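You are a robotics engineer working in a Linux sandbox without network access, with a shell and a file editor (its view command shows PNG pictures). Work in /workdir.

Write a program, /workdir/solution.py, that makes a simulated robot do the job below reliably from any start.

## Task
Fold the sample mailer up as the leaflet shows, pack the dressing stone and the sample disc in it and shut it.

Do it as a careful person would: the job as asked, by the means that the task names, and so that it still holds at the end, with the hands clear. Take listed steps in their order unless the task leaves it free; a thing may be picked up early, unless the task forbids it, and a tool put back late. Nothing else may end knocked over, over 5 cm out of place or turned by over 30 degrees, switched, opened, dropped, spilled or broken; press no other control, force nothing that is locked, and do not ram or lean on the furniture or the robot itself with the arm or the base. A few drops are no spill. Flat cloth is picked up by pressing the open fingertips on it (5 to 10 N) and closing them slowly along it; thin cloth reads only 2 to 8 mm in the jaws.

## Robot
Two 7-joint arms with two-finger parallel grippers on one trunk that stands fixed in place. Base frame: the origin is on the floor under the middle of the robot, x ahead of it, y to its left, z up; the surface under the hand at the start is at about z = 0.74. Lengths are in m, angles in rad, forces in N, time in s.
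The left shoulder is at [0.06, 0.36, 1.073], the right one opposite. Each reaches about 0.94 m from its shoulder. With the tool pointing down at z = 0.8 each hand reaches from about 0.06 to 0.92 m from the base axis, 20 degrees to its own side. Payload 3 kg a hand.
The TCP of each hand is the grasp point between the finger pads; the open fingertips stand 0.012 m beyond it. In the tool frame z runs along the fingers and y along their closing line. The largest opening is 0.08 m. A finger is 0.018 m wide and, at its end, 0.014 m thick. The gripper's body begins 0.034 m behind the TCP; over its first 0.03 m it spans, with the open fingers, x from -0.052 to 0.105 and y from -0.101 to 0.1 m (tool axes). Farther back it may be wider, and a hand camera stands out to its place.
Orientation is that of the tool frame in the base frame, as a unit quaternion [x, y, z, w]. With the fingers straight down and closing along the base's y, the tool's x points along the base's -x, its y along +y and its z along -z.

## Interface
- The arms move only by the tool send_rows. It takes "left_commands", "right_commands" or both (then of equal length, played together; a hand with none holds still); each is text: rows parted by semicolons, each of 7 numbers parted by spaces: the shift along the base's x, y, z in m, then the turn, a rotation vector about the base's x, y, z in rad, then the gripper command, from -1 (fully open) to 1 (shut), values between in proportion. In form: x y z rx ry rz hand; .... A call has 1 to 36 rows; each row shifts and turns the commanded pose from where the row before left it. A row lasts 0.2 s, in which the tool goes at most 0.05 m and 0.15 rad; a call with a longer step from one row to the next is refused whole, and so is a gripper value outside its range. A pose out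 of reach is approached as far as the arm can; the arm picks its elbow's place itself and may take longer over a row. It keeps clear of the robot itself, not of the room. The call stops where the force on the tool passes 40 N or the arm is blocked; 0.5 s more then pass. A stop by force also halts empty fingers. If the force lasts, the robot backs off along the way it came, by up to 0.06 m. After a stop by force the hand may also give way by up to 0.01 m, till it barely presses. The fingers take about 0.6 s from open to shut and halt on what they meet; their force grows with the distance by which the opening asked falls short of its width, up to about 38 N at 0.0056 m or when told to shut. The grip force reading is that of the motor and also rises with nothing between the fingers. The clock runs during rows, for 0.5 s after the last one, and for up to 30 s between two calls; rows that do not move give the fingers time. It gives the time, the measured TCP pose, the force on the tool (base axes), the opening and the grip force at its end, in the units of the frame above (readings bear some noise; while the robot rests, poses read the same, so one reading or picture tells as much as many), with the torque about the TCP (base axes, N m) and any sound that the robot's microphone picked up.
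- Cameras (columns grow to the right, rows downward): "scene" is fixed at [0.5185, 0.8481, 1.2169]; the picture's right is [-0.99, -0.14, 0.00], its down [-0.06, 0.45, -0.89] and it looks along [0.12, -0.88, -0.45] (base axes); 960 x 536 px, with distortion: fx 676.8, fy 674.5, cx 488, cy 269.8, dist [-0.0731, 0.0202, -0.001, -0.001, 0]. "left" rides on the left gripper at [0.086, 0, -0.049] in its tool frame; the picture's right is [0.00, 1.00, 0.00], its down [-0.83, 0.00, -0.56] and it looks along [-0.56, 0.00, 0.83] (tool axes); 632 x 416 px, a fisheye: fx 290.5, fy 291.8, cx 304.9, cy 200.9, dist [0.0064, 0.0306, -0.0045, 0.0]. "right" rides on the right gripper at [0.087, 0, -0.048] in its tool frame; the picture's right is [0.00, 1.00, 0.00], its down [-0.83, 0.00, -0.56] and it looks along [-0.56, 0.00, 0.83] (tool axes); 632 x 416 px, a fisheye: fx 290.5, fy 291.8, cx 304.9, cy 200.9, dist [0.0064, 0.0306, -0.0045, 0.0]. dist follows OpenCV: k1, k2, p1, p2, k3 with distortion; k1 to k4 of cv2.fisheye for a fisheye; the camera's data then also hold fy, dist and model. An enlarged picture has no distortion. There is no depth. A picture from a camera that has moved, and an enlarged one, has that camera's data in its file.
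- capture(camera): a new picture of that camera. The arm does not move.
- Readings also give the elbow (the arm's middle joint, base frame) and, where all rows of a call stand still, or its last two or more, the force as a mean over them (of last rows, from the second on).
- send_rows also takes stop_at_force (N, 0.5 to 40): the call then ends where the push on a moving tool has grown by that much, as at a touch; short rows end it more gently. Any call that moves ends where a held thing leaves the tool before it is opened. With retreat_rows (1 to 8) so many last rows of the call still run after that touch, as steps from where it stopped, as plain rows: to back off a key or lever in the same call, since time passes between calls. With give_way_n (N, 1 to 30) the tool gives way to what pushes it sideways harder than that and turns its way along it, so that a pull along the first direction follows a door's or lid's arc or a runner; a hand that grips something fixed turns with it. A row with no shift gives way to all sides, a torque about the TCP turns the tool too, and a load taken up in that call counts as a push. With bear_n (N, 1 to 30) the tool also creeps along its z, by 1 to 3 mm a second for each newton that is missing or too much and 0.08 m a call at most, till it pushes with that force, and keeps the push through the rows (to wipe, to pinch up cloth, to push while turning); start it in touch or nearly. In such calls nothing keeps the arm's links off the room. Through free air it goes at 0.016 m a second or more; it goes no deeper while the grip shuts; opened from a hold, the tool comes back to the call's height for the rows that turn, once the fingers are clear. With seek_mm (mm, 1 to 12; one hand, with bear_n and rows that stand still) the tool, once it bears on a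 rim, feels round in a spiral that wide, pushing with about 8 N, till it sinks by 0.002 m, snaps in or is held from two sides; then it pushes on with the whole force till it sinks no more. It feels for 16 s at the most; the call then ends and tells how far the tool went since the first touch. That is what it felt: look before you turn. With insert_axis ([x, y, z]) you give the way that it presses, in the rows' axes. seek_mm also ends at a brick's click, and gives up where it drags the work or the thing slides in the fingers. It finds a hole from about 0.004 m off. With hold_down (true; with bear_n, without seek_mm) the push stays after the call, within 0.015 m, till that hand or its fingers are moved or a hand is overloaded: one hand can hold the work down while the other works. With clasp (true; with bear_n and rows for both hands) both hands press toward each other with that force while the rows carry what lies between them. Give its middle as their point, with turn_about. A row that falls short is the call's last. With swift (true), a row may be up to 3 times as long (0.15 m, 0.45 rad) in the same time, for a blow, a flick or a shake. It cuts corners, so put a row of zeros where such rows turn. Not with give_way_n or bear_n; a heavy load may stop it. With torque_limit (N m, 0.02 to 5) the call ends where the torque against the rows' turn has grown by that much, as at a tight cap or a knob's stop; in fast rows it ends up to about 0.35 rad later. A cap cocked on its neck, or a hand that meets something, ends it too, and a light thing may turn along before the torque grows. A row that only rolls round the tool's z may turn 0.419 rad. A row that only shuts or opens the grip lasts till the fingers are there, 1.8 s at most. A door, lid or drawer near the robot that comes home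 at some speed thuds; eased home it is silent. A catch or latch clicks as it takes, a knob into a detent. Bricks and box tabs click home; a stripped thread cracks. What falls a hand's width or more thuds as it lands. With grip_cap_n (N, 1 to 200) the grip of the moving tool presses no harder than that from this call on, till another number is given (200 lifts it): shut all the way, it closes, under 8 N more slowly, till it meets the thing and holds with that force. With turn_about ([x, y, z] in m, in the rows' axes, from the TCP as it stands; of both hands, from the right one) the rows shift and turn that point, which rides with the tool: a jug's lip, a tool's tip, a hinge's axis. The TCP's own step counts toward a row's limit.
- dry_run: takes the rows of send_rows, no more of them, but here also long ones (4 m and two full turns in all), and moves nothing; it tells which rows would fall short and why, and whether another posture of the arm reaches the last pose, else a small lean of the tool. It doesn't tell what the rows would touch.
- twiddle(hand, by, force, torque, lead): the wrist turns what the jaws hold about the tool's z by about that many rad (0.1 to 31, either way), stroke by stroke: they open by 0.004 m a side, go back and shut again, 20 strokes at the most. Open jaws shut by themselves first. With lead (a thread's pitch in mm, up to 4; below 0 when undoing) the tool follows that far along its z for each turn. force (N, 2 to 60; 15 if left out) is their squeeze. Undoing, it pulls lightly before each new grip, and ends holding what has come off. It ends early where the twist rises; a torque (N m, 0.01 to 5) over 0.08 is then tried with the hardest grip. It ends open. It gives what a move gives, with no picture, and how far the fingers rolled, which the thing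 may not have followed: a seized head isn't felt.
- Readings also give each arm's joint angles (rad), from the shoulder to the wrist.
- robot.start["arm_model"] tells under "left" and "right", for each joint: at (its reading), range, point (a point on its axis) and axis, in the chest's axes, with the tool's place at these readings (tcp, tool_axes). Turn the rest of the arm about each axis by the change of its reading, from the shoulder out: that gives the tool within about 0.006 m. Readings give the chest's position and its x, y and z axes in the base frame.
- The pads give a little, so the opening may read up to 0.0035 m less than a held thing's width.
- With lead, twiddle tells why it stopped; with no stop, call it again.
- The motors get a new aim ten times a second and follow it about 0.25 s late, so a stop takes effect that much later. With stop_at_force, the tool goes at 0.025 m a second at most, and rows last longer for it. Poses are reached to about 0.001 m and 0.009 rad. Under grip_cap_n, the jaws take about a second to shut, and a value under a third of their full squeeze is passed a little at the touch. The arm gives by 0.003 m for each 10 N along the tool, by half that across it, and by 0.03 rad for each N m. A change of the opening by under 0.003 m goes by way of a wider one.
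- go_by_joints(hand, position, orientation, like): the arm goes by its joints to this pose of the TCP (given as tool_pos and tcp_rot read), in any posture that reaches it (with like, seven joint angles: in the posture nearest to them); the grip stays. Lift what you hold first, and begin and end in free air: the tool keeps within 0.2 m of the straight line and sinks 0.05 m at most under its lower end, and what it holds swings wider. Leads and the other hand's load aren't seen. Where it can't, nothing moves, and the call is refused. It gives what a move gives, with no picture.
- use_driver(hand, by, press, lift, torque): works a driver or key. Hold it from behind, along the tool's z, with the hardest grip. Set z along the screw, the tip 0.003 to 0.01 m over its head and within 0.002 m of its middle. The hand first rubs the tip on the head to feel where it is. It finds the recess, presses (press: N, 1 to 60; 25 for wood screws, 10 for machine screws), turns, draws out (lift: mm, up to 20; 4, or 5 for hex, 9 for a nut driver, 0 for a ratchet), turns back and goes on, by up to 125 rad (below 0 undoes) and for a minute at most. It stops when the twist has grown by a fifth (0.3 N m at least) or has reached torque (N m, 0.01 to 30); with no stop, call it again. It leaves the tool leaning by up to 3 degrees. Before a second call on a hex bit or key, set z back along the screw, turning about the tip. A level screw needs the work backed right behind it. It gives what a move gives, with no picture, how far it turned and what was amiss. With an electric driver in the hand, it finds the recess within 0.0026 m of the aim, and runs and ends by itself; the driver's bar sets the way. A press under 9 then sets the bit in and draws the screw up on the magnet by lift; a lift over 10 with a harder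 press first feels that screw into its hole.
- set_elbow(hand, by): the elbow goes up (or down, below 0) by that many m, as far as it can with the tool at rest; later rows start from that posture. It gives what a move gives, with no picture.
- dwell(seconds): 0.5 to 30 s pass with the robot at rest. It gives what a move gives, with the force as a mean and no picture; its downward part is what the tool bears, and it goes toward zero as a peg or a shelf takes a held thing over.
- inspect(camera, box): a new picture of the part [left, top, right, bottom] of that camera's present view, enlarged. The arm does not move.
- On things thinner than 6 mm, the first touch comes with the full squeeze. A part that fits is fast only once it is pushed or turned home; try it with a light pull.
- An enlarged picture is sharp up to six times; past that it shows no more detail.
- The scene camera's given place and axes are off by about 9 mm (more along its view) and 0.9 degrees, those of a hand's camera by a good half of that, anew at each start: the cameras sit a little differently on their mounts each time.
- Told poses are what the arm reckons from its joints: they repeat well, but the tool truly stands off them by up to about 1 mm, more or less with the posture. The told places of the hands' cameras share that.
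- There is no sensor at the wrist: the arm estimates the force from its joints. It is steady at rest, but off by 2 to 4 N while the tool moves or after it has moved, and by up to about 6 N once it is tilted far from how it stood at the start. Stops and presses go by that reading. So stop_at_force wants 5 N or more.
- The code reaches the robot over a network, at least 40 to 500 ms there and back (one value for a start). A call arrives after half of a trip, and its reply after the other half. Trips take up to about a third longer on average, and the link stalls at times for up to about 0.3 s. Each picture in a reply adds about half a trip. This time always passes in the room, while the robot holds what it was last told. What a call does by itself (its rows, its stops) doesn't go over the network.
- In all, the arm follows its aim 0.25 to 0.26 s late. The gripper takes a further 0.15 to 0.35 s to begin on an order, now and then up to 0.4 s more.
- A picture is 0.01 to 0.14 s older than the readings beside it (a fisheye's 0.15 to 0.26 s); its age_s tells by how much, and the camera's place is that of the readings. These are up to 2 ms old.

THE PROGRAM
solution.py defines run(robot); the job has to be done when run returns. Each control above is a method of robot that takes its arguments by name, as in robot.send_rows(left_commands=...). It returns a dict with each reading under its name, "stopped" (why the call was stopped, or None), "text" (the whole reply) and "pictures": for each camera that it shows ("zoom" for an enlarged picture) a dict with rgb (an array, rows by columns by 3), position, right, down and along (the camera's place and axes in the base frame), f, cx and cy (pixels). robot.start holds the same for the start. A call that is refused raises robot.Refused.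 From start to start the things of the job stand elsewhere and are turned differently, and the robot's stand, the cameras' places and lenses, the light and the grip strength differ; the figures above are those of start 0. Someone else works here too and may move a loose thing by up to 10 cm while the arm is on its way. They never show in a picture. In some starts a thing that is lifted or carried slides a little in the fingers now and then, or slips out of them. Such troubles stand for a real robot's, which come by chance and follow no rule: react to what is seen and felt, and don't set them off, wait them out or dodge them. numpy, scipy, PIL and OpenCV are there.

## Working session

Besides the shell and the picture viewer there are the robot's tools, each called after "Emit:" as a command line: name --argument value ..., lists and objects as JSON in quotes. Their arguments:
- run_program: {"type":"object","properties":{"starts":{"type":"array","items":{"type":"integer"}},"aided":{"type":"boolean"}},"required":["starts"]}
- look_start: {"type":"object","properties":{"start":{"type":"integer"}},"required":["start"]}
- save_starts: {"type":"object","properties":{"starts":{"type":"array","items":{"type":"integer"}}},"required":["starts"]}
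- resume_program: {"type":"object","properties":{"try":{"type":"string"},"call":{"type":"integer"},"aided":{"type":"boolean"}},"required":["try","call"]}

Start 0 reads:
t: 0.0
left_tool_pos: [0.5915, 0.3229, 1.0142]
left_tcp_rot: [-0.001, 1.0, 0.0, 0.0]
left_ft_force: [0.0, 0.0, 0.0]
left_ft_torque: [0.0, 0.0, 0.0]
left_width: 0.0801
left_grasp_force: 0.0
left_joint angles: [0.077, 0.021, -0.005, 2.199, 0.0, 0.923, 0.072]
left_elbow: [0.1489, 0.3541, 1.3871]
right_tool_pos: [0.5775, -0.1309, 1.0701]
right_tcp_rot: [0.0, 1.0, 0.0, 0.0]
right_ft_force: [0.0, 0.0, 0.0]
right_ft_torque: [0.0, 0.0, 0.0]
right_width: 0.0801
right_grasp_force: 0.0
right_joint angles: [0.339, 0.056, 0.08, 2.002, -0.005, 1.084, 0.421]
right_elbow: [0.1521, -0.3209, 1.3841]
chest position: [0.0, 0.0002, 1.073]
chest axes: [[1.0, 0.0004, 0.0], [-0.0004, 1.0, 0.0], [0.0, 0.0, 1.0]]
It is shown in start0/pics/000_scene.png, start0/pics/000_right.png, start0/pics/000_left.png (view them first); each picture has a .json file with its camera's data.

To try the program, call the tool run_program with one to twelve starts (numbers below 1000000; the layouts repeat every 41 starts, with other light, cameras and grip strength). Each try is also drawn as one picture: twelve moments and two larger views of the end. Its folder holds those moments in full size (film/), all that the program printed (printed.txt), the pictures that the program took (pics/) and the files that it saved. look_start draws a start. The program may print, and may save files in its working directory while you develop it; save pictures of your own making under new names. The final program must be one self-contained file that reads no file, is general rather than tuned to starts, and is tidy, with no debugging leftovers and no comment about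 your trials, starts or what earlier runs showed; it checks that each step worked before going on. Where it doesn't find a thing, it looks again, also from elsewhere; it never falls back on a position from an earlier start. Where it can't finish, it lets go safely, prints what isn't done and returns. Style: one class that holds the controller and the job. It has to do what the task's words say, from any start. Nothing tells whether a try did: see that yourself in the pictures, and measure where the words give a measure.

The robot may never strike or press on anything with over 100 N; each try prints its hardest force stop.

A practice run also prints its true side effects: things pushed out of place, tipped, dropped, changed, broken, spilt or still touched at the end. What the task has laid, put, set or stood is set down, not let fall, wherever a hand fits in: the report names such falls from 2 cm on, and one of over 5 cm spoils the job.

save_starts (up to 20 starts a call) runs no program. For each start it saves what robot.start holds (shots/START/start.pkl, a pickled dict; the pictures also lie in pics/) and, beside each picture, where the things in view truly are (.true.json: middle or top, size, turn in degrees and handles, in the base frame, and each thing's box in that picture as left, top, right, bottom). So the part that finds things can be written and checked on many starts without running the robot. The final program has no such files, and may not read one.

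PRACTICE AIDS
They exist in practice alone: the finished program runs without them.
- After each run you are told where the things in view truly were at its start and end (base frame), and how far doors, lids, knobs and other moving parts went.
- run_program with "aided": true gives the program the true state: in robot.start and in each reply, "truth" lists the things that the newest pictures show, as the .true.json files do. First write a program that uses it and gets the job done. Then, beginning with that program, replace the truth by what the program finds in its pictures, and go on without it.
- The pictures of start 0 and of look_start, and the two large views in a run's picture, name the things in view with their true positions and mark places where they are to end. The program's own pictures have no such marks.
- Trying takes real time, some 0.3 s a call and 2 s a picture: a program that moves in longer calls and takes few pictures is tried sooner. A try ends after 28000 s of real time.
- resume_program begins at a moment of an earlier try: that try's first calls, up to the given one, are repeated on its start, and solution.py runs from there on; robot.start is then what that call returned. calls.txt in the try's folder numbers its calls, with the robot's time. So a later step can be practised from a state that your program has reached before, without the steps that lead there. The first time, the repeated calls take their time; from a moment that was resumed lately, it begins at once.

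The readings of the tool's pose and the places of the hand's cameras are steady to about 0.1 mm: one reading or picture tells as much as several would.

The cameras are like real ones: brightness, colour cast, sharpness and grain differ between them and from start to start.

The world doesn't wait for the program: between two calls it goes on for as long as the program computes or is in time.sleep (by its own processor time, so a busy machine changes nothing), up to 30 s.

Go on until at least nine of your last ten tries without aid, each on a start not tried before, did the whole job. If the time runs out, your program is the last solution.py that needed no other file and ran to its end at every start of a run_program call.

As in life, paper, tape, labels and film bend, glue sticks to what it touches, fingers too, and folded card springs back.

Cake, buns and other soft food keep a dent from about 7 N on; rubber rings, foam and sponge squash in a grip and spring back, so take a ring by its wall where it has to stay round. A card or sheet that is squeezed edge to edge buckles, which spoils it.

```bash
cd /workdir; ls -laR . | head -50; cat start0/pics/*.json; nproc; free -g; python3 -c "import cv2, numpy, scipy; print(cv2.__version__, numpy.__version__, scipy.__version__)"
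```

```text
.:
total 16
drwxr-xr-x  4 agent agent 4096 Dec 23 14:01 .
drwxr-xr-x 22 root  root  4096 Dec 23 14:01 ..
drwxr-xr-x  2 agent agent 4096 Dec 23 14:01 pics
drwxr-xr-x  3 agent agent 4096 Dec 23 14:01 start0

./pics:
total 8
drwxr-xr-x 2 agent agent 4096 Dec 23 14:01 .
drwxr-xr-x 4 agent agent 4096 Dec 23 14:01 ..

./start0:
total 12
drwxr-xr-x 3 agent agent 4096 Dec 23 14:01 .
drwxr-xr-x 4 agent agent 4096 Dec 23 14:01 ..
drwxr-xr-x 2 agent agent 4096 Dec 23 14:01 pics

./start0/pics:
total 1476
drwxr-xr-x 2 agent agent   4096 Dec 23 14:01 .
drwxr-xr-x 3 agent agent   4096 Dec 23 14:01 ..
-rw-r--r-- 1 agent agent    263 Jan  1  1970 000_left.json
-rw-r--r-- 1 agent agent 371539 Jan  1  1970 000_left.png
-rw-r--r-- 1 agent agent    268 Jan  1  1970 000_right.json
-rw-r--r-- 1 agent agent 375580 Jan  1  1970 000_right.png
-rw-r--r-- 1 agent agent    276 Jan  1  1970 000_scene.json
-rw-r--r-- 1 agent agent 737599 Jan  1  1970 000_scene.png
{"position": [0.506, 0.323, 1.0629], "right": [-0.0015, 1.0, 0.0001], "down": [0.827, 0.0012, 0.5622], "along": [0.5622, 0.0009, -0.827], "f": 290.5, "cx": 304.9, "cy": 200.9, "fy": 291.8, "dist": [0.0064, 0.0306, -0.0045, 0.0], "model": "fisheye", "age_s": 0.21}{"position": [0.4908, -0.1298, 1.1184], "right": [-0.0011, 1.0, -0.0002], "down": [0.8272, 0.0009, 0.562], "along": [0.562, 0.0005, -0.8272], "f": 290.5, "cx": 304.9, "cy": 200.9, "fy": 291.8, "dist": [0.0064, 0.0306, -0.0045, 0.0], "model": "fisheye", "age_s": 0.194}{"position": [0.5185, 0.8481, 1.2169], "right": [-0.9907, -0.1359, 0.0], "down": [-0.0616, 0.4492, -0.8913], "along": [0.1211, -0.883, -0.4535], "f": 676.8, "cx": 488.0, "cy": 269.8, "fy": 674.5, "dist": [-0.0731, 0.0202, -0.001, -0.001, 0], "model": "radial", "age_s": 0.126}2
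               total        used        free      shared  buff/cache   available
Mem:               3           0           3           0           0           3
Swap:              0           0           0
4.12.0 2.3.5 1.16.1
```

View /workdir/start0/pics/000_scene.png

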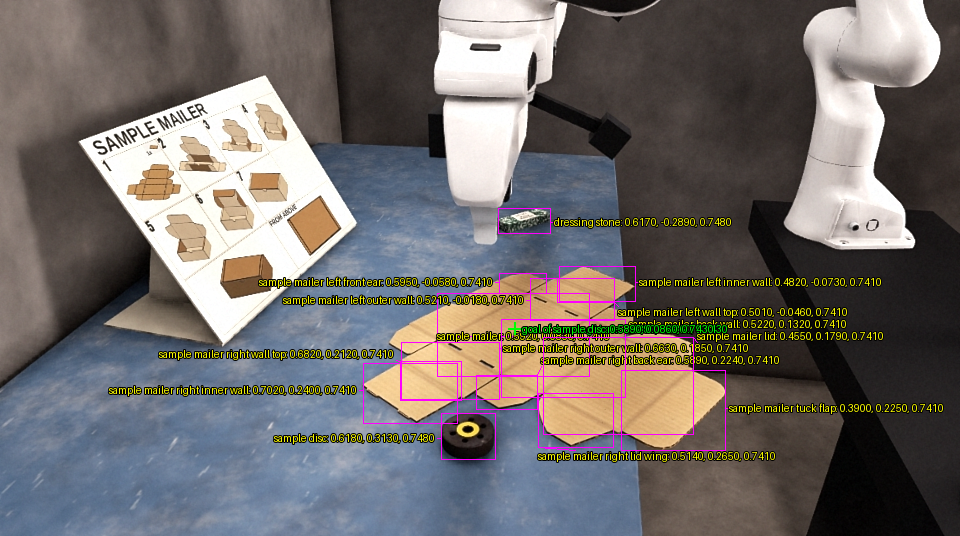

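View /workdir/start0/pics/000_right.png

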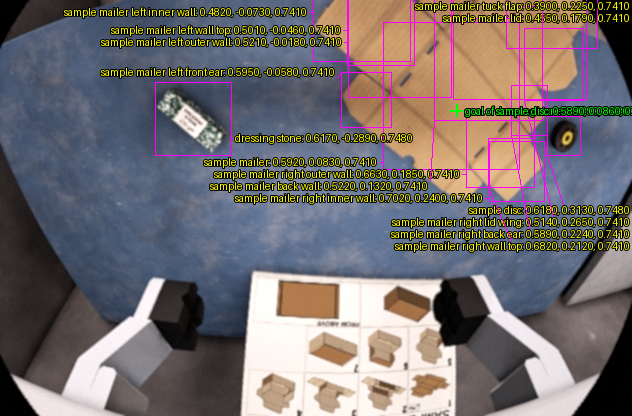

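View /workdir/start0/pics/000_left.png

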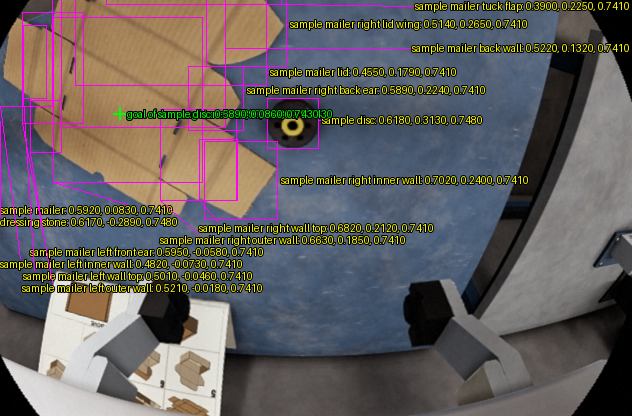

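Emit:
save_starts --starts '[0,1,2,3,4,5,6,7,8,9,10,11,12,13,14,15,16,17,18,19]'

```text
shots/0: start.pkl, pics/000_scene.true.json, pics/000_right.true.json, pics/000_left.true.json
shots/1: start.pkl, pics/000_scene.true.json, pics/000_right.true.json, pics/000_left.true.json
shots/2: start.pkl, pics/000_scene.true.json, pics/000_right.true.json, pics/000_left.true.json
shots/3: start.pkl, pics/000_scene.true.json, pics/000_right.true.json, pics/000_left.true.json
shots/4: start.pkl, pics/000_scene.true.json, pics/000_right.true.json, pics/000_left.true.json
shots/5: start.pkl, pics/000_scene.true.json, pics/000_right.true.json, pics/000_left.true.json
shots/6: start.pkl, pics/000_scene.true.json, pics/000_right.true.json, pics/000_left.true.json
shots/7: start.pkl, pics/000_scene.true.json, pics/000_right.true.json, pics/000_left.true.json
shots/8: start.pkl, pics/000_scene.true.json, pics/000_right.true.json, pics/000_left.true.json
shots/9: start.pkl, pics/000_scene.true.json, pics/000_right.true.json, pics/000_left.true.json
shots/10: start.pkl, pics/000_scene.true.json, pics/000_right.true.json, pics/000_left.true.json
shots/11: start.pkl, pics/000_scene.true.json, pics/000_right.true.json, pics/000_left.true.json
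shots/12: start.pkl, pics/000_scene.true.json, pics/000_right.true.json, pics/000_left.true.json
shots/13: start.pkl, pics/000_scene.true.json, pics/000_right.true.json, pics/000_left.true.json
shots/14: start.pkl, pics/000_scene.true.json, pics/000_right.true.json, pics/000_left.true.json
shots/15: start.pkl, pics/000_scene.true.json, pics/000_right.true.json, pics/000_left.true.json
shots/16: start.pkl, pics/000_scene.true.json, pics/000_right.true.json, pics/000_left.true.json
shots/17: start.pkl, pics/000_scene.true.json, pics/000_right.true.json, pics/000_left.true.json
shots/18: start.pkl, pics/000_scene.true.json, pics/000_right.true.json, pics/000_left.true.json
shots/19: start.pkl, pics/000_scene.true.json, pics/000_right.true.json, pics/000_left.true.json
```

```bash
cd /workdir; ls -R shots | head -30; ls pics | head; cat shots/0/pics/*scene.true.json
```

```text
shots:
0
1
10
11
12
13
14
15
16
17
18
19
2
3
4
5
6
7
8
9

shots/0:
pics
start.pkl

shots/0/pics:
000_left.json
000_left.png
000_left.true.json
{"time_s": 0.0, "things": [{"name": "sample mailer", "centre": [0.592, 0.083, 0.741], "size": [0.186, 0.108, 0.003], "yaw": 55.0, "tilt": 0, "foot_top_z": [0.74, 0.743], "box": [437, 293, 589, 376]}, {"name": "dressing stone", "centre": [0.617, -0.289, 0.748], "size": [0.1, 0.032, 0.017], "yaw": 44.0, "tilt": 0, "foot_top_z": [0.74, 0.757], "box": [498, 208, 550, 233]}, {"name": "sample mailer inside", "top": [0.589, 0.086, 0.743], "size": [0.142, 0.081], "yaw": 55.0}, {"name": "sample disc", "centre": [0.618, 0.313, 0.748], "size": [0.056, 0.056, 0.017], "yaw": -31.0, "tilt": 0, "foot_top_z": [0.74, 0.757], "box": [441, 413, 495, 459]}, {"name": "sample mailer right lid wing", "centre": [0.514, 0.265, 0.741], "handles": [[0.518, 0.289, 0.741]], "moves": "turns",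 "axis": [0.82, -0.57, 0.0], "pivot": [0.503, 0.246, 0.741], "now": 0.0, "shut_open": [90.0, 0.0], "box": [538, 393, 613, 447]}, {"name": "sample mailer right back ear", "centre": [0.589, 0.224, 0.741], "handles": [[0.603, 0.237, 0.741]], "moves": "turns", "axis": [0.82, -0.57, 0.0], "pivot": [0.574, 0.206, 0.741], "now": 0.0, "shut_open": [90.0, 0.0], "box": [476, 375, 537, 409]}, {"name": "sample mailer right inner wall", "centre": [0.702, 0.24, 0.741], "handles": [[0.714, 0.258, 0.741]], "moves": "turns", "axis": [0.82, -0.57, 0.0], "pivot": [0.684, 0.215, 0.741], "now": 0.0, "shut_open": [90.0, 0.0], "box": [363, 363, 457, 423]}, {"name": "sample mailer right wall top", "centre": [0.682, 0.212, 0.741], "moves": "turns", "axis": [0.82, -0.57, 0.0], "pivot": [0.68, 0.21, 0.741], "now": 0.0, "shut_open": [90.0, 0.0], "box": [400, 361, 461, 400]}, {"name": "sample mailer right outer wall", "centre": [0.663, 0.185, 0.741], "moves": "turns", "axis": [0.82, -0.57, 0.0], "pivot": [0.645, 0.16, 0.741], "now": -0.0, "shut_open": [90.0, 0.0], "box": [401, 342, 499, 399]}, {"name": "sample mailer lid", "centre": [0.455, 0.179, 0.741], "moves": "turns", "axis": [0.57, 0.82, 0.0], "pivot": [0.498, 0.149, 0.741], "now": -0.0, "shut_open": [90.0, 0.0], "box": [543, 337, 693, 434]}, {"name": "sample mailer left front ear", "centre": [0.595, -0.058, 0.741], "handles": [[0.581, -0.07, 0.741]], "moves": "turns", "axis": [-0.82, 0.57, 0.0], "pivot": [0.61, -0.039, 0.741], "now": -0.0, "shut_open": [90.0, 0.0], "box": [499, 273, 546, 293]}, {"name": "sample mailer back wall", "centre": [0.522, 0.132, 0.741], "moves": "turns", "axis": [0.57, 0.82, 0.0], "pivot": [0.548, 0.114, 0.741], "now": -0.0, "shut_open": [90.0, 0.0], "box": [501, 319, 625, 397]}, {"name": "sample mailer left inner wall",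 "centre": [0.482, -0.073, 0.741], "handles": [[0.469, -0.091, 0.741]], "moves": "turns", "axis": [-0.82, 0.57, 0.0], "pivot": [0.499, -0.049, 0.741], "now": 0.0, "shut_open": [90.0, 0.0], "box": [559, 266, 635, 301]}, {"name": "sample mailer left wall top", "centre": [0.501, -0.046, 0.741], "moves": "turns", "axis": [-0.82, 0.57, 0.0], "pivot": [0.503, -0.043, 0.741], "now": 0.0, "shut_open": [90.0, 0.0], "box": [557, 278, 614, 302]}, {"name": "sample mailer left outer wall", "centre": [0.521, -0.018, 0.741], "moves": "turns", "axis": [-0.82, 0.57, 0.0], "pivot": [0.538, 0.007, 0.741], "now": -0.0, "shut_open": [90.0, 0.0], "box": [530, 278, 614, 320]}, {"name": "sample mailer tuck flap", "centre": [0.39, 0.225, 0.741], "handles": [[0.374, 0.236, 0.741]], "moves": "turns", "axis": [0.57, 0.82, 0.0], "pivot": [0.412, 0.209, 0.741], "now": -0.0, "shut_open": [90.0, 0.0], "box": [621, 370, 725, 450]}]}
```

Emit:
save_starts --starts '[20,21,22,23,24,25,26,27,28,29,30,31,32,33,34,35,36,37,38,39]'

```text
shots/20: start.pkl, pics/000_scene.true.json, pics/000_right.true.json, pics/000_left.true.json
shots/21: start.pkl, pics/000_scene.true.json, pics/000_right.true.json, pics/000_left.true.json
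shots/22: start.pkl, pics/000_scene.true.json, pics/000_right.true.json, pics/000_left.true.json
shots/23: start.pkl, pics/000_scene.true.json, pics/000_right.true.json, pics/000_left.true.json
shots/24: start.pkl, pics/000_scene.true.json, pics/000_right.true.json, pics/000_left.true.json
shots/25: start.pkl, pics/000_scene.true.json, pics/000_right.true.json, pics/000_left.true.json
shots/26: start.pkl, pics/000_scene.true.json, pics/000_right.true.json, pics/000_left.true.json
shots/27: start.pkl, pics/000_scene.true.json, pics/000_right.true.json, pics/000_left.true.json
shots/28: start.pkl, pics/000_scene.true.json, pics/000_right.true.json, pics/000_left.true.json
shots/29: start.pkl, pics/000_scene.true.json, pics/000_right.true.json, pics/000_left.true.json
shots/30: start.pkl, pics/000_scene.true.json, pics/000_right.true.json, pics/000_left.true.json
shots/31: start.pkl, pics/000_scene.true.json, pics/000_right.true.json, pics/000_left.true.json
shots/32: start.pkl, pics/000_scene.true.json, pics/000_right.true.json, pics/000_left.true.json
shots/33: start.pkl, pics/000_scene.true.json, pics/000_right.true.json, pics/000_left.true.json
shots/34: start.pkl, pics/000_scene.true.json, pics/000_right.true.json, pics/000_left.true.json
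shots/35: start.pkl, pics/000_scene.true.json, pics/000_right.true.json, pics/000_left.true.json
shots/36: start.pkl, pics/000_scene.true.json, pics/000_right.true.json, pics/000_left.true.json
shots/37: start.pkl, pics/000_scene.true.json, pics/000_right.true.json, pics/000_left.true.json
shots/38: start.pkl, pics/000_scene.true.json, pics/000_right.true.json, pics/000_left.true.json
shots/39: start.pkl, pics/000_scene.true.json, pics/000_right.true.json, pics/000_left.true.json
```

Emit:
save_starts --starts '[40,41,42,43,44,45]'

```text
shots/40: start.pkl, pics/000_scene.true.json, pics/000_right.true.json, pics/000_left.true.json
shots/41: start.pkl, pics/000_scene.true.json, pics/000_right.true.json, pics/000_left.true.json
shots/42: start.pkl, pics/000_scene.true.json, pics/000_right.true.json, pics/000_left.true.json
shots/43: start.pkl, pics/000_scene.true.json, pics/000_right.true.json, pics/000_left.true.json
shots/44: start.pkl, pics/000_scene.true.json, pics/000_right.true.json, pics/000_left.true.json
shots/45: start.pkl, pics/000_scene.true.json, pics/000_right.true.json, pics/000_left.true.json
```

```bash
cd /workdir; cat > dump.py <<'E'
import json,glob,pickle
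for s in range(46):
    T={}
    for f in glob.glob(f'shots/{s}/pics/*.true.json'):
        for t in json.load(open(f))['things']: T[t['name']]=t
    st=pickle.load(open(f'shots/{s}/start.pkl','rb'))
    print(s,end=' ')
    for n,t in T.items():
        if 'moves' not in t: print(n[-7:],t.get('centre',t.get('top')),t.get('size'),t.get('yaw'),end=' | ')
    print()
print(st.keys())
for k in st:
    if k!='pictures': print(k,st[k])
E
python3 dump.py
```

```text
0  mailer [0.592, 0.083, 0.741] [0.186, 0.108, 0.003] 55.0 | g stone [0.617, -0.289, 0.748] [0.1, 0.032, 0.017] 44.0 |  inside [0.589, 0.086, 0.743] [0.142, 0.081] 55.0 | le disc [0.618, 0.313, 0.748] [0.056, 0.056, 0.017] -31.0 | 
1  mailer [0.622, 0.028, 0.741] [0.186, 0.108, 0.003] 173.0 | g stone [0.648, -0.346, 0.748] [0.1, 0.032, 0.017] -166.0 |  inside [0.621, 0.024, 0.743] [0.142, 0.081] 173.0 | le disc [0.704, 0.242, 0.748] [0.056, 0.056, 0.017] -60.0 | 
2  mailer [0.559, 0.039, 0.741] [0.186, 0.108, 0.003] -107.0 | g stone [0.581, -0.271, 0.748] [0.1, 0.032, 0.017] 101.0 |  inside [0.563, 0.037, 0.743] [0.142, 0.081] -107.0 | le disc [0.604, 0.355, 0.748] [0.056, 0.056, 0.017] 100.0 | 
3  mailer [0.611, -0.01, 0.741] [0.186, 0.108, 0.003] 66.0 | g stone [0.499, -0.341, 0.748] [0.1, 0.032, 0.017] -94.0 |  inside [0.607, -0.008, 0.743] [0.142, 0.081] 66.0 | le disc [0.49, 0.344, 0.748] [0.056, 0.056, 0.017] -67.0 | 
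4  mailer [0.663, 0.089, 0.741] [0.186, 0.108, 0.003] -166.0 | g stone [0.457, -0.33, 0.748] [0.1, 0.032, 0.017] 134.0 |  inside [0.664, 0.085, 0.743] [0.142, 0.081] -166.0 | le disc [0.617, 0.286, 0.748] [0.056, 0.056, 0.017] 53.0 | 
5  mailer [0.492, 0.005, 0.741] [0.186, 0.108, 0.003] -78.0 | g stone [0.567, -0.298, 0.748] [0.1, 0.032, 0.017] -156.0 |  inside [0.496, 0.006, 0.743] [0.142, 0.081] -78.0 | le disc [0.462, 0.347, 0.748] [0.056, 0.056, 0.017] 83.0 | leaflet [0.882, -0.1, 0.873] [0.42, 0.193, 0.265] -94.0 | 
6  mailer [0.533, -0.096, 0.741] [0.186, 0.108, 0.003] -40.0 | g stone [0.612, -0.398, 0.748] [0.1, 0.032, 0.017] -99.0 |  inside [0.535, -0.093, 0.743] [0.142, 0.081] -40.0 | le disc [0.456, 0.161, 0.748] [0.056, 0.056, 0.017] 41.0 | 
7  mailer [0.535, -0.165, 0.741] [0.186, 0.108, 0.003] 145.0 | g stone [0.487, -0.532, 0.748] [0.1, 0.032, 0.017] -69.0 |  inside [0.532, -0.169, 0.743] [0.142, 0.081] 145.0 | le disc [0.483, 0.114, 0.748] [0.056, 0.056, 0.017] -43.0 | 
8  mailer [0.488, -0.017, 0.741] [0.186, 0.108, 0.003] -130.0 | g stone [0.443, -0.324, 0.748] [0.1, 0.032, 0.017] -114.0 |  inside [0.491, -0.019, 0.743] [0.142, 0.081] -130.0 | le disc [0.355, 0.366, 0.748] [0.056, 0.056, 0.017] -69.0 | 
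9  mailer [0.69, -0.08, 0.741] [0.186, 0.108, 0.003] 136.0 | g stone [0.554, -0.455, 0.748] [0.1, 0.032, 0.017] 103.0 |  inside [0.687, -0.083, 0.743] [0.142, 0.081] 136.0 | le disc [0.675, 0.206, 0.748] [0.056, 0.056, 0.017] 87.0 | 
10  mailer [0.522, -0.028, 0.741] [0.186, 0.108, 0.003] -64.0 | g stone [0.429, -0.31, 0.748] [0.1, 0.032, 0.017] -151.0 |  inside [0.526, -0.026, 0.743] [0.142, 0.081] -64.0 | le disc [0.737, 0.26, 0.748] [0.056, 0.056, 0.017] -10.0 | 
11  mailer [0.643, -0.161, 0.741] [0.186, 0.108, 0.003] -28.0 | g stone [0.536, -0.388, 0.748] [0.1, 0.032, 0.017] -155.0 |  inside [0.645, -0.158, 0.743] [0.142, 0.081] -28.0 | le disc [0.773, 0.209, 0.748] [0.056, 0.056, 0.017] 150.0 | 
12  mailer [0.526, -0.114, 0.741] [0.186, 0.108, 0.003] -122.0 | g stone [0.632, -0.434, 0.748] [0.1, 0.032, 0.017] -21.0 |  inside [0.529, -0.116, 0.743] [0.142, 0.081] -122.0 | le disc [0.64, 0.261, 0.748] [0.056, 0.056, 0.017] -80.0 | 
13  mailer [0.63, -0.123, 0.741] [0.186, 0.108, 0.003] -29.0 | g stone [0.6, -0.431, 0.748] [0.1, 0.032, 0.017] -21.0 |  inside [0.632, -0.119, 0.743] [0.142, 0.081] -29.0 | le disc [0.575, 0.126, 0.748] [0.056, 0.056, 0.017] -160.0 | 
14  mailer [0.561, -0.1, 0.741] [0.186, 0.108, 0.003] -133.0 | g stone [0.452, -0.407, 0.748] [0.1, 0.032, 0.017] 41.0 |  inside [0.564, -0.103, 0.743] [0.142, 0.081] -133.0 | le disc [0.516, 0.298, 0.748] [0.056, 0.056, 0.017] -137.0 | 
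15  mailer [0.471, 0.053, 0.741] [0.186, 0.108, 0.003] -60.0 | g stone [0.655, -0.211, 0.748] [0.1, 0.032, 0.017] 15.0 |  inside [0.474, 0.055, 0.743] [0.142, 0.081] -60.0 | le disc [0.548, 0.359, 0.748] [0.056, 0.056, 0.017] 87.0 | 
16  mailer [0.529, 0.054, 0.741] [0.186, 0.108, 0.003] -108.0 | g stone [0.575, -0.263, 0.748] [0.1, 0.032, 0.017] 28.0 |  inside [0.533, 0.053, 0.743] [0.142, 0.081] -108.0 | le disc [0.755, 0.285, 0.748] [0.056, 0.056, 0.017] 93.0 | 
17  mailer [0.508, 0.0, 0.741] [0.186, 0.108, 0.003] 60.0 | g stone [0.475, -0.441, 0.748] [0.1, 0.032, 0.017] 137.0 |  inside [0.505, 0.002, 0.743] [0.142, 0.081] 60.0 | le disc [0.493, 0.384, 0.748] [0.056, 0.056, 0.017] -154.0 | 
18  mailer [0.575, -0.063, 0.741] [0.186, 0.108, 0.003] -113.0 | g stone [0.699, -0.306, 0.748] [0.1, 0.032, 0.017] -46.0 |  inside [0.579, -0.064, 0.743] [0.142, 0.081] -113.0 | le disc [0.714, 0.152, 0.748] [0.056, 0.056, 0.017] 100.0 | 
19  mailer [0.556, -0.22, 0.741] [0.186, 0.108, 0.003] -47.0 | g stone [0.439, -0.415, 0.748] [0.1, 0.032, 0.017] -147.0 |  inside [0.558, -0.217, 0.743] [0.142, 0.081] -47.0 | le disc [0.483, 0.14, 0.748] [0.056, 0.056, 0.017] 67.0 | 
20  mailer [0.523, -0.043, 0.741] [0.186, 0.108, 0.003] 4.0 | g stone [0.5, -0.365, 0.748] [0.1, 0.032, 0.017] 9.0 |  inside [0.522, -0.039, 0.743] [0.142, 0.081] 4.0 | le disc [0.657, 0.27, 0.748] [0.056, 0.056, 0.017] -13.0 | 
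21  mailer [0.638, -0.05, 0.741] [0.186, 0.108, 0.003] 144.0 | g stone [0.651, -0.39, 0.748] [0.1, 0.032, 0.017] -148.0 |  inside [0.636, -0.053, 0.743] [0.142, 0.081] 144.0 | le disc [0.72, 0.269, 0.748] [0.056, 0.056, 0.017] 35.0 | 
22  mailer [0.482, -0.03, 0.741] [0.186, 0.108, 0.003] -77.0 | g stone [0.392, -0.276, 0.748] [0.1, 0.032, 0.017] 110.0 |  inside [0.486, -0.029, 0.743] [0.142, 0.081] -77.0 | le disc [0.552, 0.366, 0.748] [0.056, 0.056, 0.017] 31.0 | 
23  mailer [0.503, -0.196, 0.741] [0.186, 0.108, 0.003] 6.0 | g stone [0.552, -0.452, 0.748] [0.1, 0.032, 0.017] 147.0 |  inside [0.503, -0.192, 0.743] [0.142, 0.081] 6.0 | le disc [0.61, 0.074, 0.748] [0.056, 0.056, 0.017] -94.0 | 
24  mailer [0.516, -0.016, 0.741] [0.186, 0.108, 0.003] -95.0 | g stone [0.44, -0.402, 0.748] [0.1, 0.032, 0.017] -46.0 |  inside [0.52, -0.016, 0.743] [0.142, 0.081] -95.0 | le disc [0.586, 0.316, 0.748] [0.056, 0.056, 0.017] -138.0 | 
25  mailer [0.516, -0.008, 0.741] [0.186, 0.108, 0.003] -112.0 | g stone [0.503, -0.296, 0.748] [0.1, 0.032, 0.017] -10.0 |  inside [0.519, -0.01, 0.743] [0.142, 0.081] -112.0 | le disc [0.495, 0.394, 0.748] [0.056, 0.056, 0.017] 19.0 | 
26  mailer [0.513, -0.126, 0.741] [0.186, 0.108, 0.003] -79.0 | g stone [0.636, -0.334, 0.748] [0.1, 0.032, 0.017] 59.0 |  inside [0.517, -0.125, 0.743] [0.142, 0.081] -79.0 | le disc [0.53, 0.202, 0.748] [0.056, 0.056, 0.017] 22.0 | 
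27  mailer [0.544, 0.035, 0.741] [0.186, 0.108, 0.003] -73.0 | g stone [0.719, -0.231, 0.748] [0.1, 0.032, 0.017] -115.0 |  inside [0.548, 0.037, 0.743] [0.142, 0.081] -73.0 | le disc [0.56, 0.341, 0.748] [0.056, 0.056, 0.017] 66.0 | 
28  mailer [0.586, -0.088, 0.741] [0.186, 0.108, 0.003] -49.0 | g stone [0.604, -0.379, 0.748] [0.1, 0.032, 0.017] -71.0 |  inside [0.589, -0.085, 0.743] [0.142, 0.081] -49.0 | le disc [0.542, 0.334, 0.748] [0.056, 0.056, 0.017] -129.0 | 
29  mailer [0.655, -0.153, 0.741] [0.186, 0.108, 0.003] 128.0 | g stone [0.824, -0.355, 0.748] [0.1, 0.032, 0.017] -138.0 |  inside [0.652, -0.155, 0.743] [0.142, 0.081] 128.0 | le disc [0.666, 0.231, 0.748] [0.056, 0.056, 0.017] -96.0 | 
30  mailer [0.707, -0.086, 0.741] [0.186, 0.108, 0.003] 116.0 | g stone [0.596, -0.483, 0.748] [0.1, 0.032, 0.017] 141.0 |  inside [0.703, -0.087, 0.743] [0.142, 0.081] 116.0 | le disc [0.521, 0.086, 0.748] [0.056, 0.056, 0.017] -42.0 | 
31  mailer [0.57, -0.02, 0.741] [0.186, 0.108, 0.003] -31.0 | g stone [0.73, -0.441, 0.748] [0.1, 0.032, 0.017] 174.0 |  inside [0.572, -0.017, 0.743] [0.142, 0.081] -31.0 | le disc [0.501, 0.313, 0.748] [0.056, 0.056, 0.017] -148.0 | 
32  mailer [0.561, -0.122, 0.741] [0.186, 0.108, 0.003] -99.0 | g stone [0.77, -0.335, 0.748] [0.1, 0.032, 0.017] 152.0 |  inside [0.565, -0.123, 0.743] [0.142, 0.081] -99.0 | le disc [0.684, 0.195, 0.748] [0.056, 0.056, 0.017] 62.0 | 
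33  mailer [0.567, -0.205, 0.741] [0.186, 0.108, 0.003] -44.0 | g stone [0.541, -0.441, 0.748] [0.1, 0.032, 0.017] -133.0 |  inside [0.57, -0.202, 0.743] [0.142, 0.081] -44.0 | le disc [0.718, 0.094, 0.748] [0.056, 0.056, 0.017] -13.0 | 
34  mailer [0.573, -0.143, 0.741] [0.186, 0.108, 0.003] -14.0 | g stone [0.711, -0.345, 0.748] [0.1, 0.032, 0.017] 153.0 |  inside [0.574, -0.139, 0.743] [0.142, 0.081] -14.0 | le disc [0.465, 0.157, 0.748] [0.056, 0.056, 0.017] 111.0 | 
35  mailer [0.613, -0.131, 0.741] [0.186, 0.108, 0.003] -43.0 | g stone [0.6, -0.474, 0.748] [0.1, 0.032, 0.017] 94.0 |  inside [0.616, -0.129, 0.743] [0.142, 0.081] -43.0 | le disc [0.61, 0.292, 0.748] [0.056, 0.056, 0.017] -60.0 | 
36  mailer [0.525, -0.096, 0.741] [0.186, 0.108, 0.003] -126.0 | g stone [0.518, -0.416, 0.748] [0.1, 0.032, 0.017] 113.0 |  inside [0.528, -0.098, 0.743] [0.142, 0.081] -126.0 | le disc [0.507, 0.195, 0.748] [0.056, 0.056, 0.017] 81.0 | 
37  mailer [0.671, -0.065, 0.741] [0.186, 0.108, 0.003] 112.0 | g stone [0.676, -0.407, 0.748] [0.1, 0.032, 0.017] 128.0 |  inside [0.667, -0.066, 0.743] [0.142, 0.081] 112.0 | le disc [0.615, 0.223, 0.748] [0.056, 0.056, 0.017] -119.0 | 
38  mailer [0.618, 0.157, 0.741] [0.186, 0.108, 0.003] -121.0 | g stone [0.512, -0.169, 0.748] [0.1, 0.032, 0.017] -120.0 |  inside [0.621, 0.155, 0.743] [0.142, 0.081] -121.0 | le disc [0.587, 0.377, 0.748] [0.056, 0.056, 0.017] -72.0 | 
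39  mailer [0.59, -0.091, 0.741] [0.186, 0.108, 0.003] -4.0 | g stone [0.665, -0.387, 0.748] [0.1, 0.032, 0.017] -81.0 |  inside [0.59, -0.087, 0.743] [0.142, 0.081] -4.0 | le disc [0.473, 0.306, 0.748] [0.056, 0.056, 0.017] 31.0 | 
40  mailer [0.489, -0.029, 0.741] [0.186, 0.108, 0.003] -35.0 | g stone [0.553, -0.291, 0.748] [0.1, 0.032, 0.017] -105.0 |  inside [0.491, -0.026, 0.743] [0.142, 0.081] -35.0 | le disc [0.574, 0.265, 0.748] [0.056, 0.056, 0.017] -22.0 | 
41  mailer [0.592, 0.083, 0.741] [0.186, 0.108, 0.003] 55.0 | g stone [0.617, -0.289, 0.748] [0.1, 0.032, 0.017] 44.0 |  inside [0.589, 0.086, 0.743] [0.142, 0.081] 55.0 | le disc [0.618, 0.313, 0.748] [0.056, 0.056, 0.017] -31.0 | 
42  mailer [0.622, 0.028, 0.741] [0.186, 0.108, 0.003] 173.0 | g stone [0.648, -0.346, 0.748] [0.1, 0.032, 0.017] -166.0 |  inside [0.621, 0.024, 0.743] [0.142, 0.081] 173.0 | le disc [0.704, 0.242, 0.748] [0.056, 0.056, 0.017] -60.0 | 
43  mailer [0.559, 0.039, 0.741] [0.186, 0.108, 0.003] -107.0 | g stone [0.581, -0.271, 0.748] [0.1, 0.032, 0.017] 101.0 |  inside [0.563, 0.037, 0.743] [0.142, 0.081] -107.0 | le disc [0.604, 0.355, 0.748] [0.056, 0.056, 0.017] 100.0 | 
44  mailer [0.611, -0.01, 0.741] [0.186, 0.108, 0.003] 66.0 | g stone [0.498, -0.341, 0.748] [0.1, 0.032, 0.017] -94.0 |  inside [0.607, -0.009, 0.743] [0.142, 0.081] 66.0 | le disc [0.49, 0.344, 0.748] [0.056, 0.056, 0.017] -67.0 | 
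45  mailer [0.663, 0.089, 0.741] [0.186, 0.108, 0.003] -166.0 | g stone [0.457, -0.33, 0.748] [0.1, 0.032, 0.017] 134.0 |  inside [0.664, 0.085, 0.743] [0.142, 0.081] -166.0 | le disc [0.617, 0.286, 0.748] [0.056, 0.056, 0.017] 53.0 | 
dict_keys(['stopped', 'text', 't', 'left_tool_pos', 'left_tcp_rot', 'left_ft_force', 'left_ft_torque', 'left_width', 'left_grasp_force', 'left_joint angles', 'left_elbow', 'right_tool_pos', 'right_tcp_rot', 'right_ft_force', 'right_ft_torque', 'right_width', 'right_grasp_force', 'right_joint angles', 'right_elbow', 'chest position', 'chest axes', 'pictures', 'arm_model'])
stopped None
text t: 0.0
left_tool_pos: [0.5054, 0.2414, 0.987]
left_tcp_rot: [0.001, 1.0, 0.0, 0.0]
left_ft_force: [0.0, 0.0, 0.0]
left_ft_torque: [0.0, 0.0, 0.0]
left_width: 0.0801
left_grasp_force: 0.1
left_joint angles: [0.166, -0.143, 0.094, 2.47, 0.019, 0.813, 0.244]
left_elbow: [0.0941, 0.3463, 1.3969]
right_tool_pos: [0.526, -0.1884, 1.0162]
right_tcp_rot: [0.0, 1.0, 0.0, 0.0]
right_ft_force: [0.0, 0.0, 0.0]
right_ft_torque: [0.0, 0.0, 0.0]
right_width: 0.0801
right_grasp_force: 0.1
right_joint angles: [0.262, -0.086, 0.089, 2.32, 0.01, 0.908, 0.346]
right_elbow: [0.1109, -0.339, 1.395]
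chest position: [0.0002, 0.0, 1.0731]
chest axes: [[1.0, 0.0004, 0.0], [-0.0004, 1.0, 0.0], [0.0, 0.0, 1.0]]
t 0.0
left_tool_pos [0.5054, 0.2414, 0.987]
left_tcp_rot [0.001, 1.0, 0.0, 0.0]
left_ft_force [0.0, 0.0, 0.0]
left_ft_torque [0.0, 0.0, 0.0]
left_width 0.0801
left_grasp_force 0.1
left_joint angles [0.166, -0.143, 0.094, 2.47, 0.019, 0.813, 0.244]
left_elbow [0.0941, 0.3463, 1.3969]
right_tool_pos [0.526, -0.1884, 1.0162]
right_tcp_rot [0.0, 1.0, 0.0, 0.0]
right_ft_force [0.0, 0.0, 0.0]
right_ft_torque [0.0, 0.0, 0.0]
right_width 0.0801
right_grasp_force 0.1
right_joint angles [0.262, -0.086, 0.089, 2.32, 0.01, 0.908, 0.346]
right_elbow [0.1109, -0.339, 1.395]
chest position [0.0002, 0.0, 1.0731]
chest axes [[1.0, 0.0004, 0.0], [-0.0004, 1.0, 0.0], [0.0, 0.0, 1.0]]
arm_model {'left': {'at': [0.16563, -0.14294, 0.09477, 2.46929, 0.01902, 0.81402, 0.24452], 'range': [[-2.86234, 2.86234], [-1.72788, 1.72788], [-2.86234, 2.86234], [0.10472, 3.03687], [-2.86234, 2.86234], [-0.57596, 3.12414], [-3.64774, 2.07694]], 'point': [[0.06, 0.36, 0.0], [0.06, 0.36, 0.0], [0.0156, 0.3674, 0.3128], [0.0945, 0.3463, 0.3245], [0.4199, 0.2628, 0.121], [0.4199, 0.2628, 0.121], [0.5053, 0.2413, 0.0141]], 'axis': [[0.0, 0.0, -1.0], [0.1648, 0.9863, 0.0], [0.1406, -0.0235, -0.9898], [0.2564, 0.9665, 0.0135], [-0.7055, 0.1776, 0.6861], [0.2438, 0.9698, -0.0003], [-0.0006, 0.0005, 1.0]], 'slides': [False, False, False, False, False, False, False], 'tcp': [0.5054, 0.2413, -0.0859], 'tool_axes': [[-1.0, 0.0019, -0.0006], [0.0019, 1.0, -0.0005], [0.0006, -0.0005, -1.0]]}, 'right': {'at': [0.2625, -0.0857, 0.08919, 2.32007, 0.00995, 0.9074, 0.34488], 'range': [[-2.86234, 2.86234], [-1.72788, 1.72788], [-2.86234, 2.86234], [0.10472, 3.03687], [-2.86234, 2.86234], [-0.57596, 3.12414], [-3.64774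, 2.07694]], 'point': [[0.06, -0.36, 0.0], [0.06, -0.36, 0.0], [0.0339, -0.367, 0.3148], [0.111, -0.3387, 0.3219], [0.4432, -0.2183, 0.1502], [0.4432, -0.2183, 0.1502], [0.5259, -0.1886, 0.0432]], 'axis': [[0.0, 0.0, 1.0], [-0.2594, 0.9658, 0.0], [-0.0827, -0.0222, 0.9963], [-0.3441, 0.9389, -0.0076], [0.7411, 0.2666, -0.6162], [-0.3383, 0.941, 0.0003], [-0.0005, 0.0001, -1.0]], 'slides': [False, False, False, False, False, False, False], 'tcp': [0.5259, -0.1885, -0.0568], 'tool_axes': [[-1.0, -0.0002, 0.0005], [-0.0002, 1.0, 0.0001], [-0.0005, 0.0001, -1.0]]}}
```

```bash
cd /workdir; cat > mont.py <<'E'
import cv2,numpy as np,sys
def mont(files,cols,w,out):
    ims=[cv2.imread(f) for f in files]
    ims=[cv2.resize(i,(w,int(w*i.shape[0]/i.shape[1])),interpolation=cv2.INTER_AREA) for i in ims]
    h=max(i.shape[0] for i in ims)
    ims=[cv2.copyMakeBorder(i,0,h-i.shape[0],0,0,0) for i in ims]
    for i,f in zip(ims,files): cv2.putText(i,f[-28:],(3,12),0,0.4,(0,255,255),1)
    while len(ims)%cols: ims.append(np.zeros_like(ims[0]))
    cv2.imwrite(out,np.vstack([np.hstack(ims[i:i+cols]) for i in range(0,len(ims),cols)]))
if __name__=='__main__':
    mont(sys.argv[4:],int(sys.argv[2]),int(sys.argv[3]),sys.argv[1])
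E
python3 mont.py m.jpg 4 480 $(for i in 1 2 3 4 5 6 7 8 9 10 11 12 17 19 20 23 29 30 33 38; do echo shots/$i/pics/000_scene.png; done)
```

```text
(no output)
```

View /workdir/m.jpg

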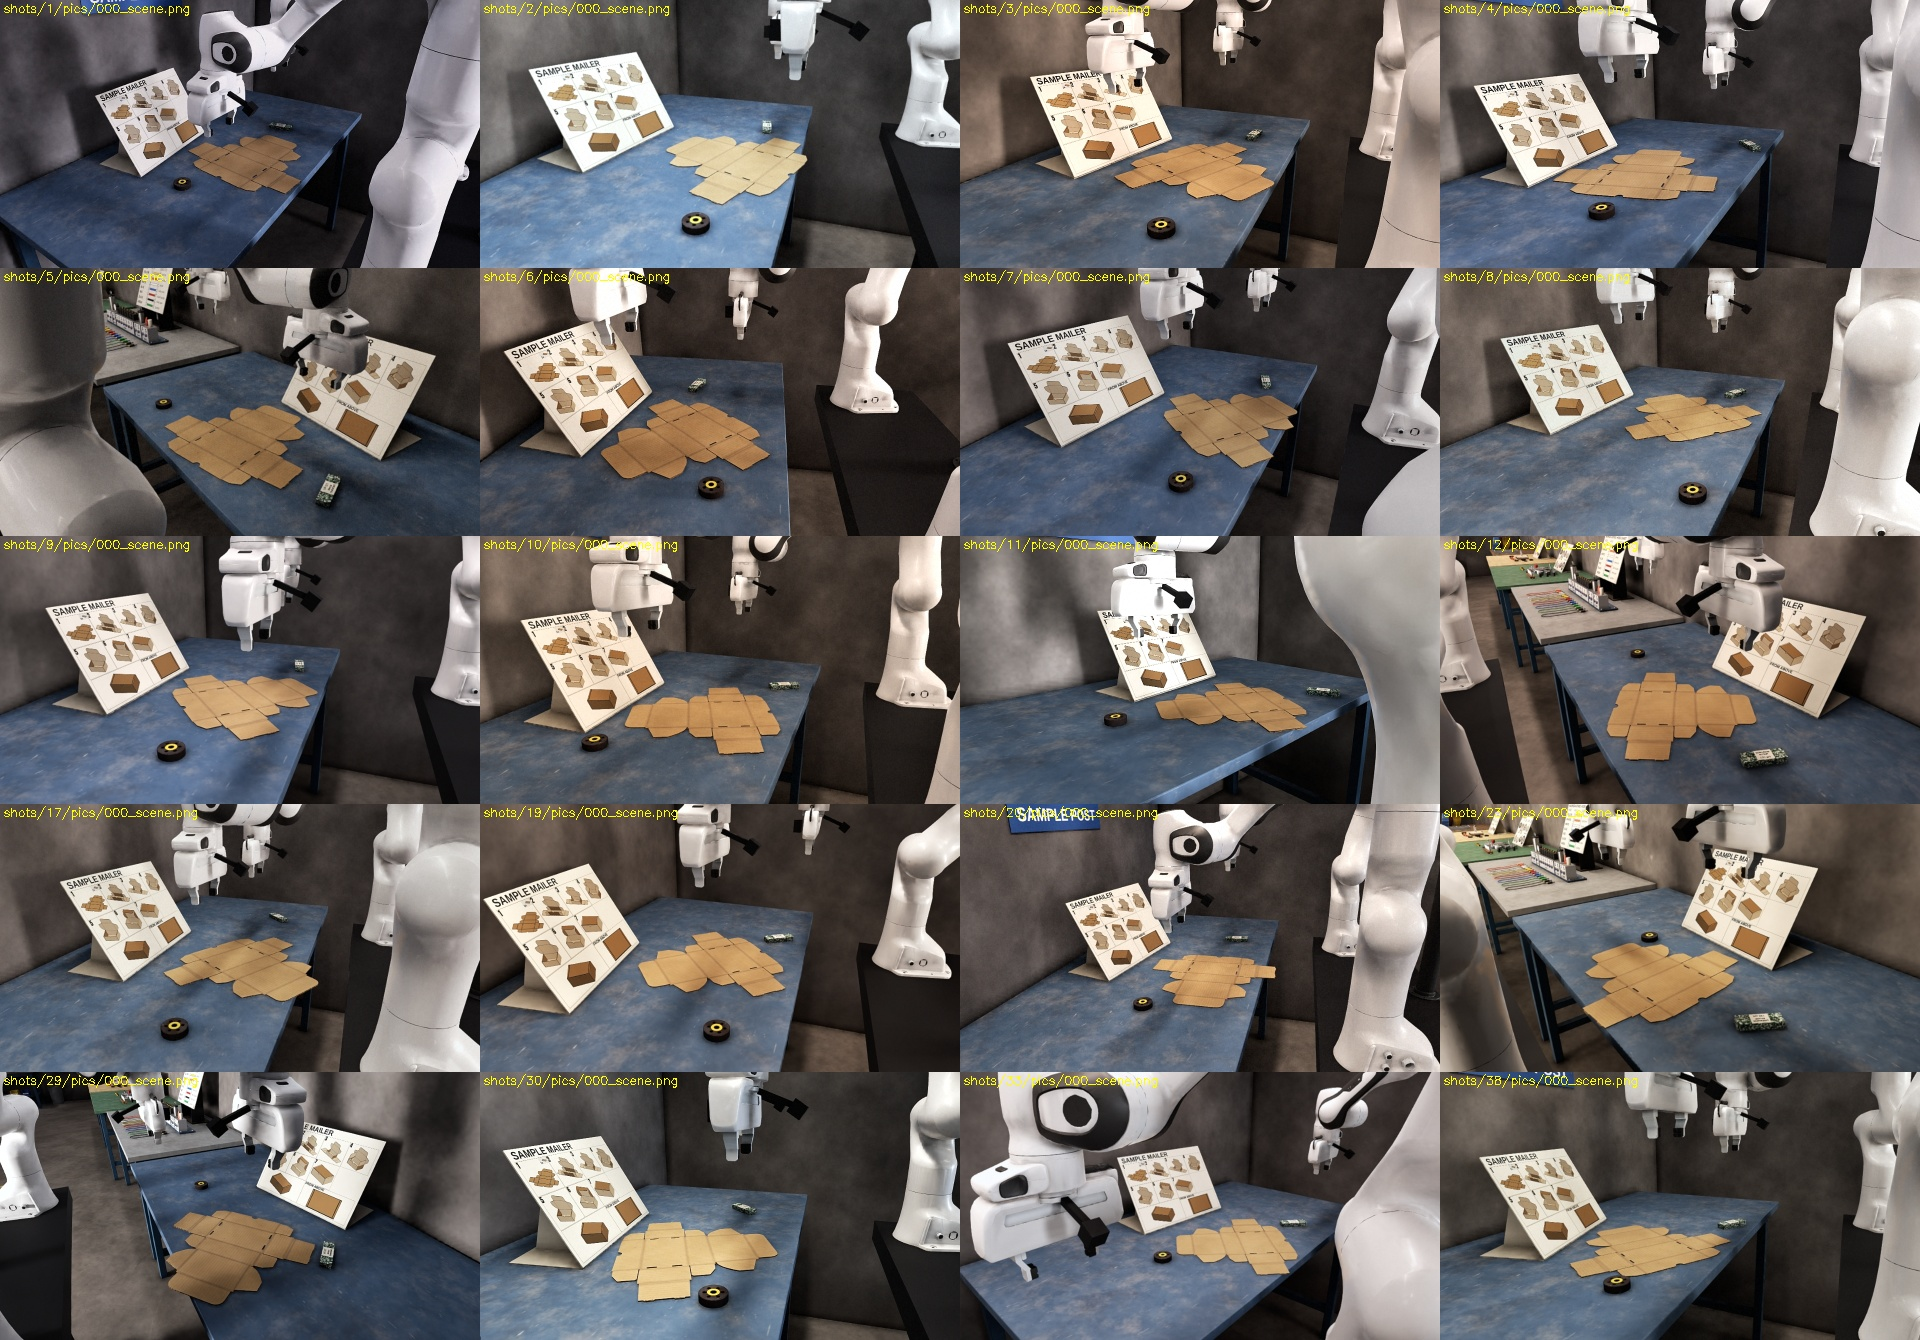

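```bash
cd /workdir; cat > solution.py <<'E'
import numpy as np, json
def run(robot):
    print([a for a in dir(robot)])
    print(json.dumps(robot.start.get('truth')))
    for box in ([0,80,330,370],[30,100,160,230],[100,90,230,220],[60,190,190,320],[150,150,290,290],[90,240,220,370],[330,240,660,400],[340,0,560,180]):
        r=robot.inspect(camera='scene',box=box)
    print(r['text'])
    print({k:(v if k!='rgb' else v.shape) for k,v in r['pictures']['zoom'].items()})
E
```

```text
(no output)
```

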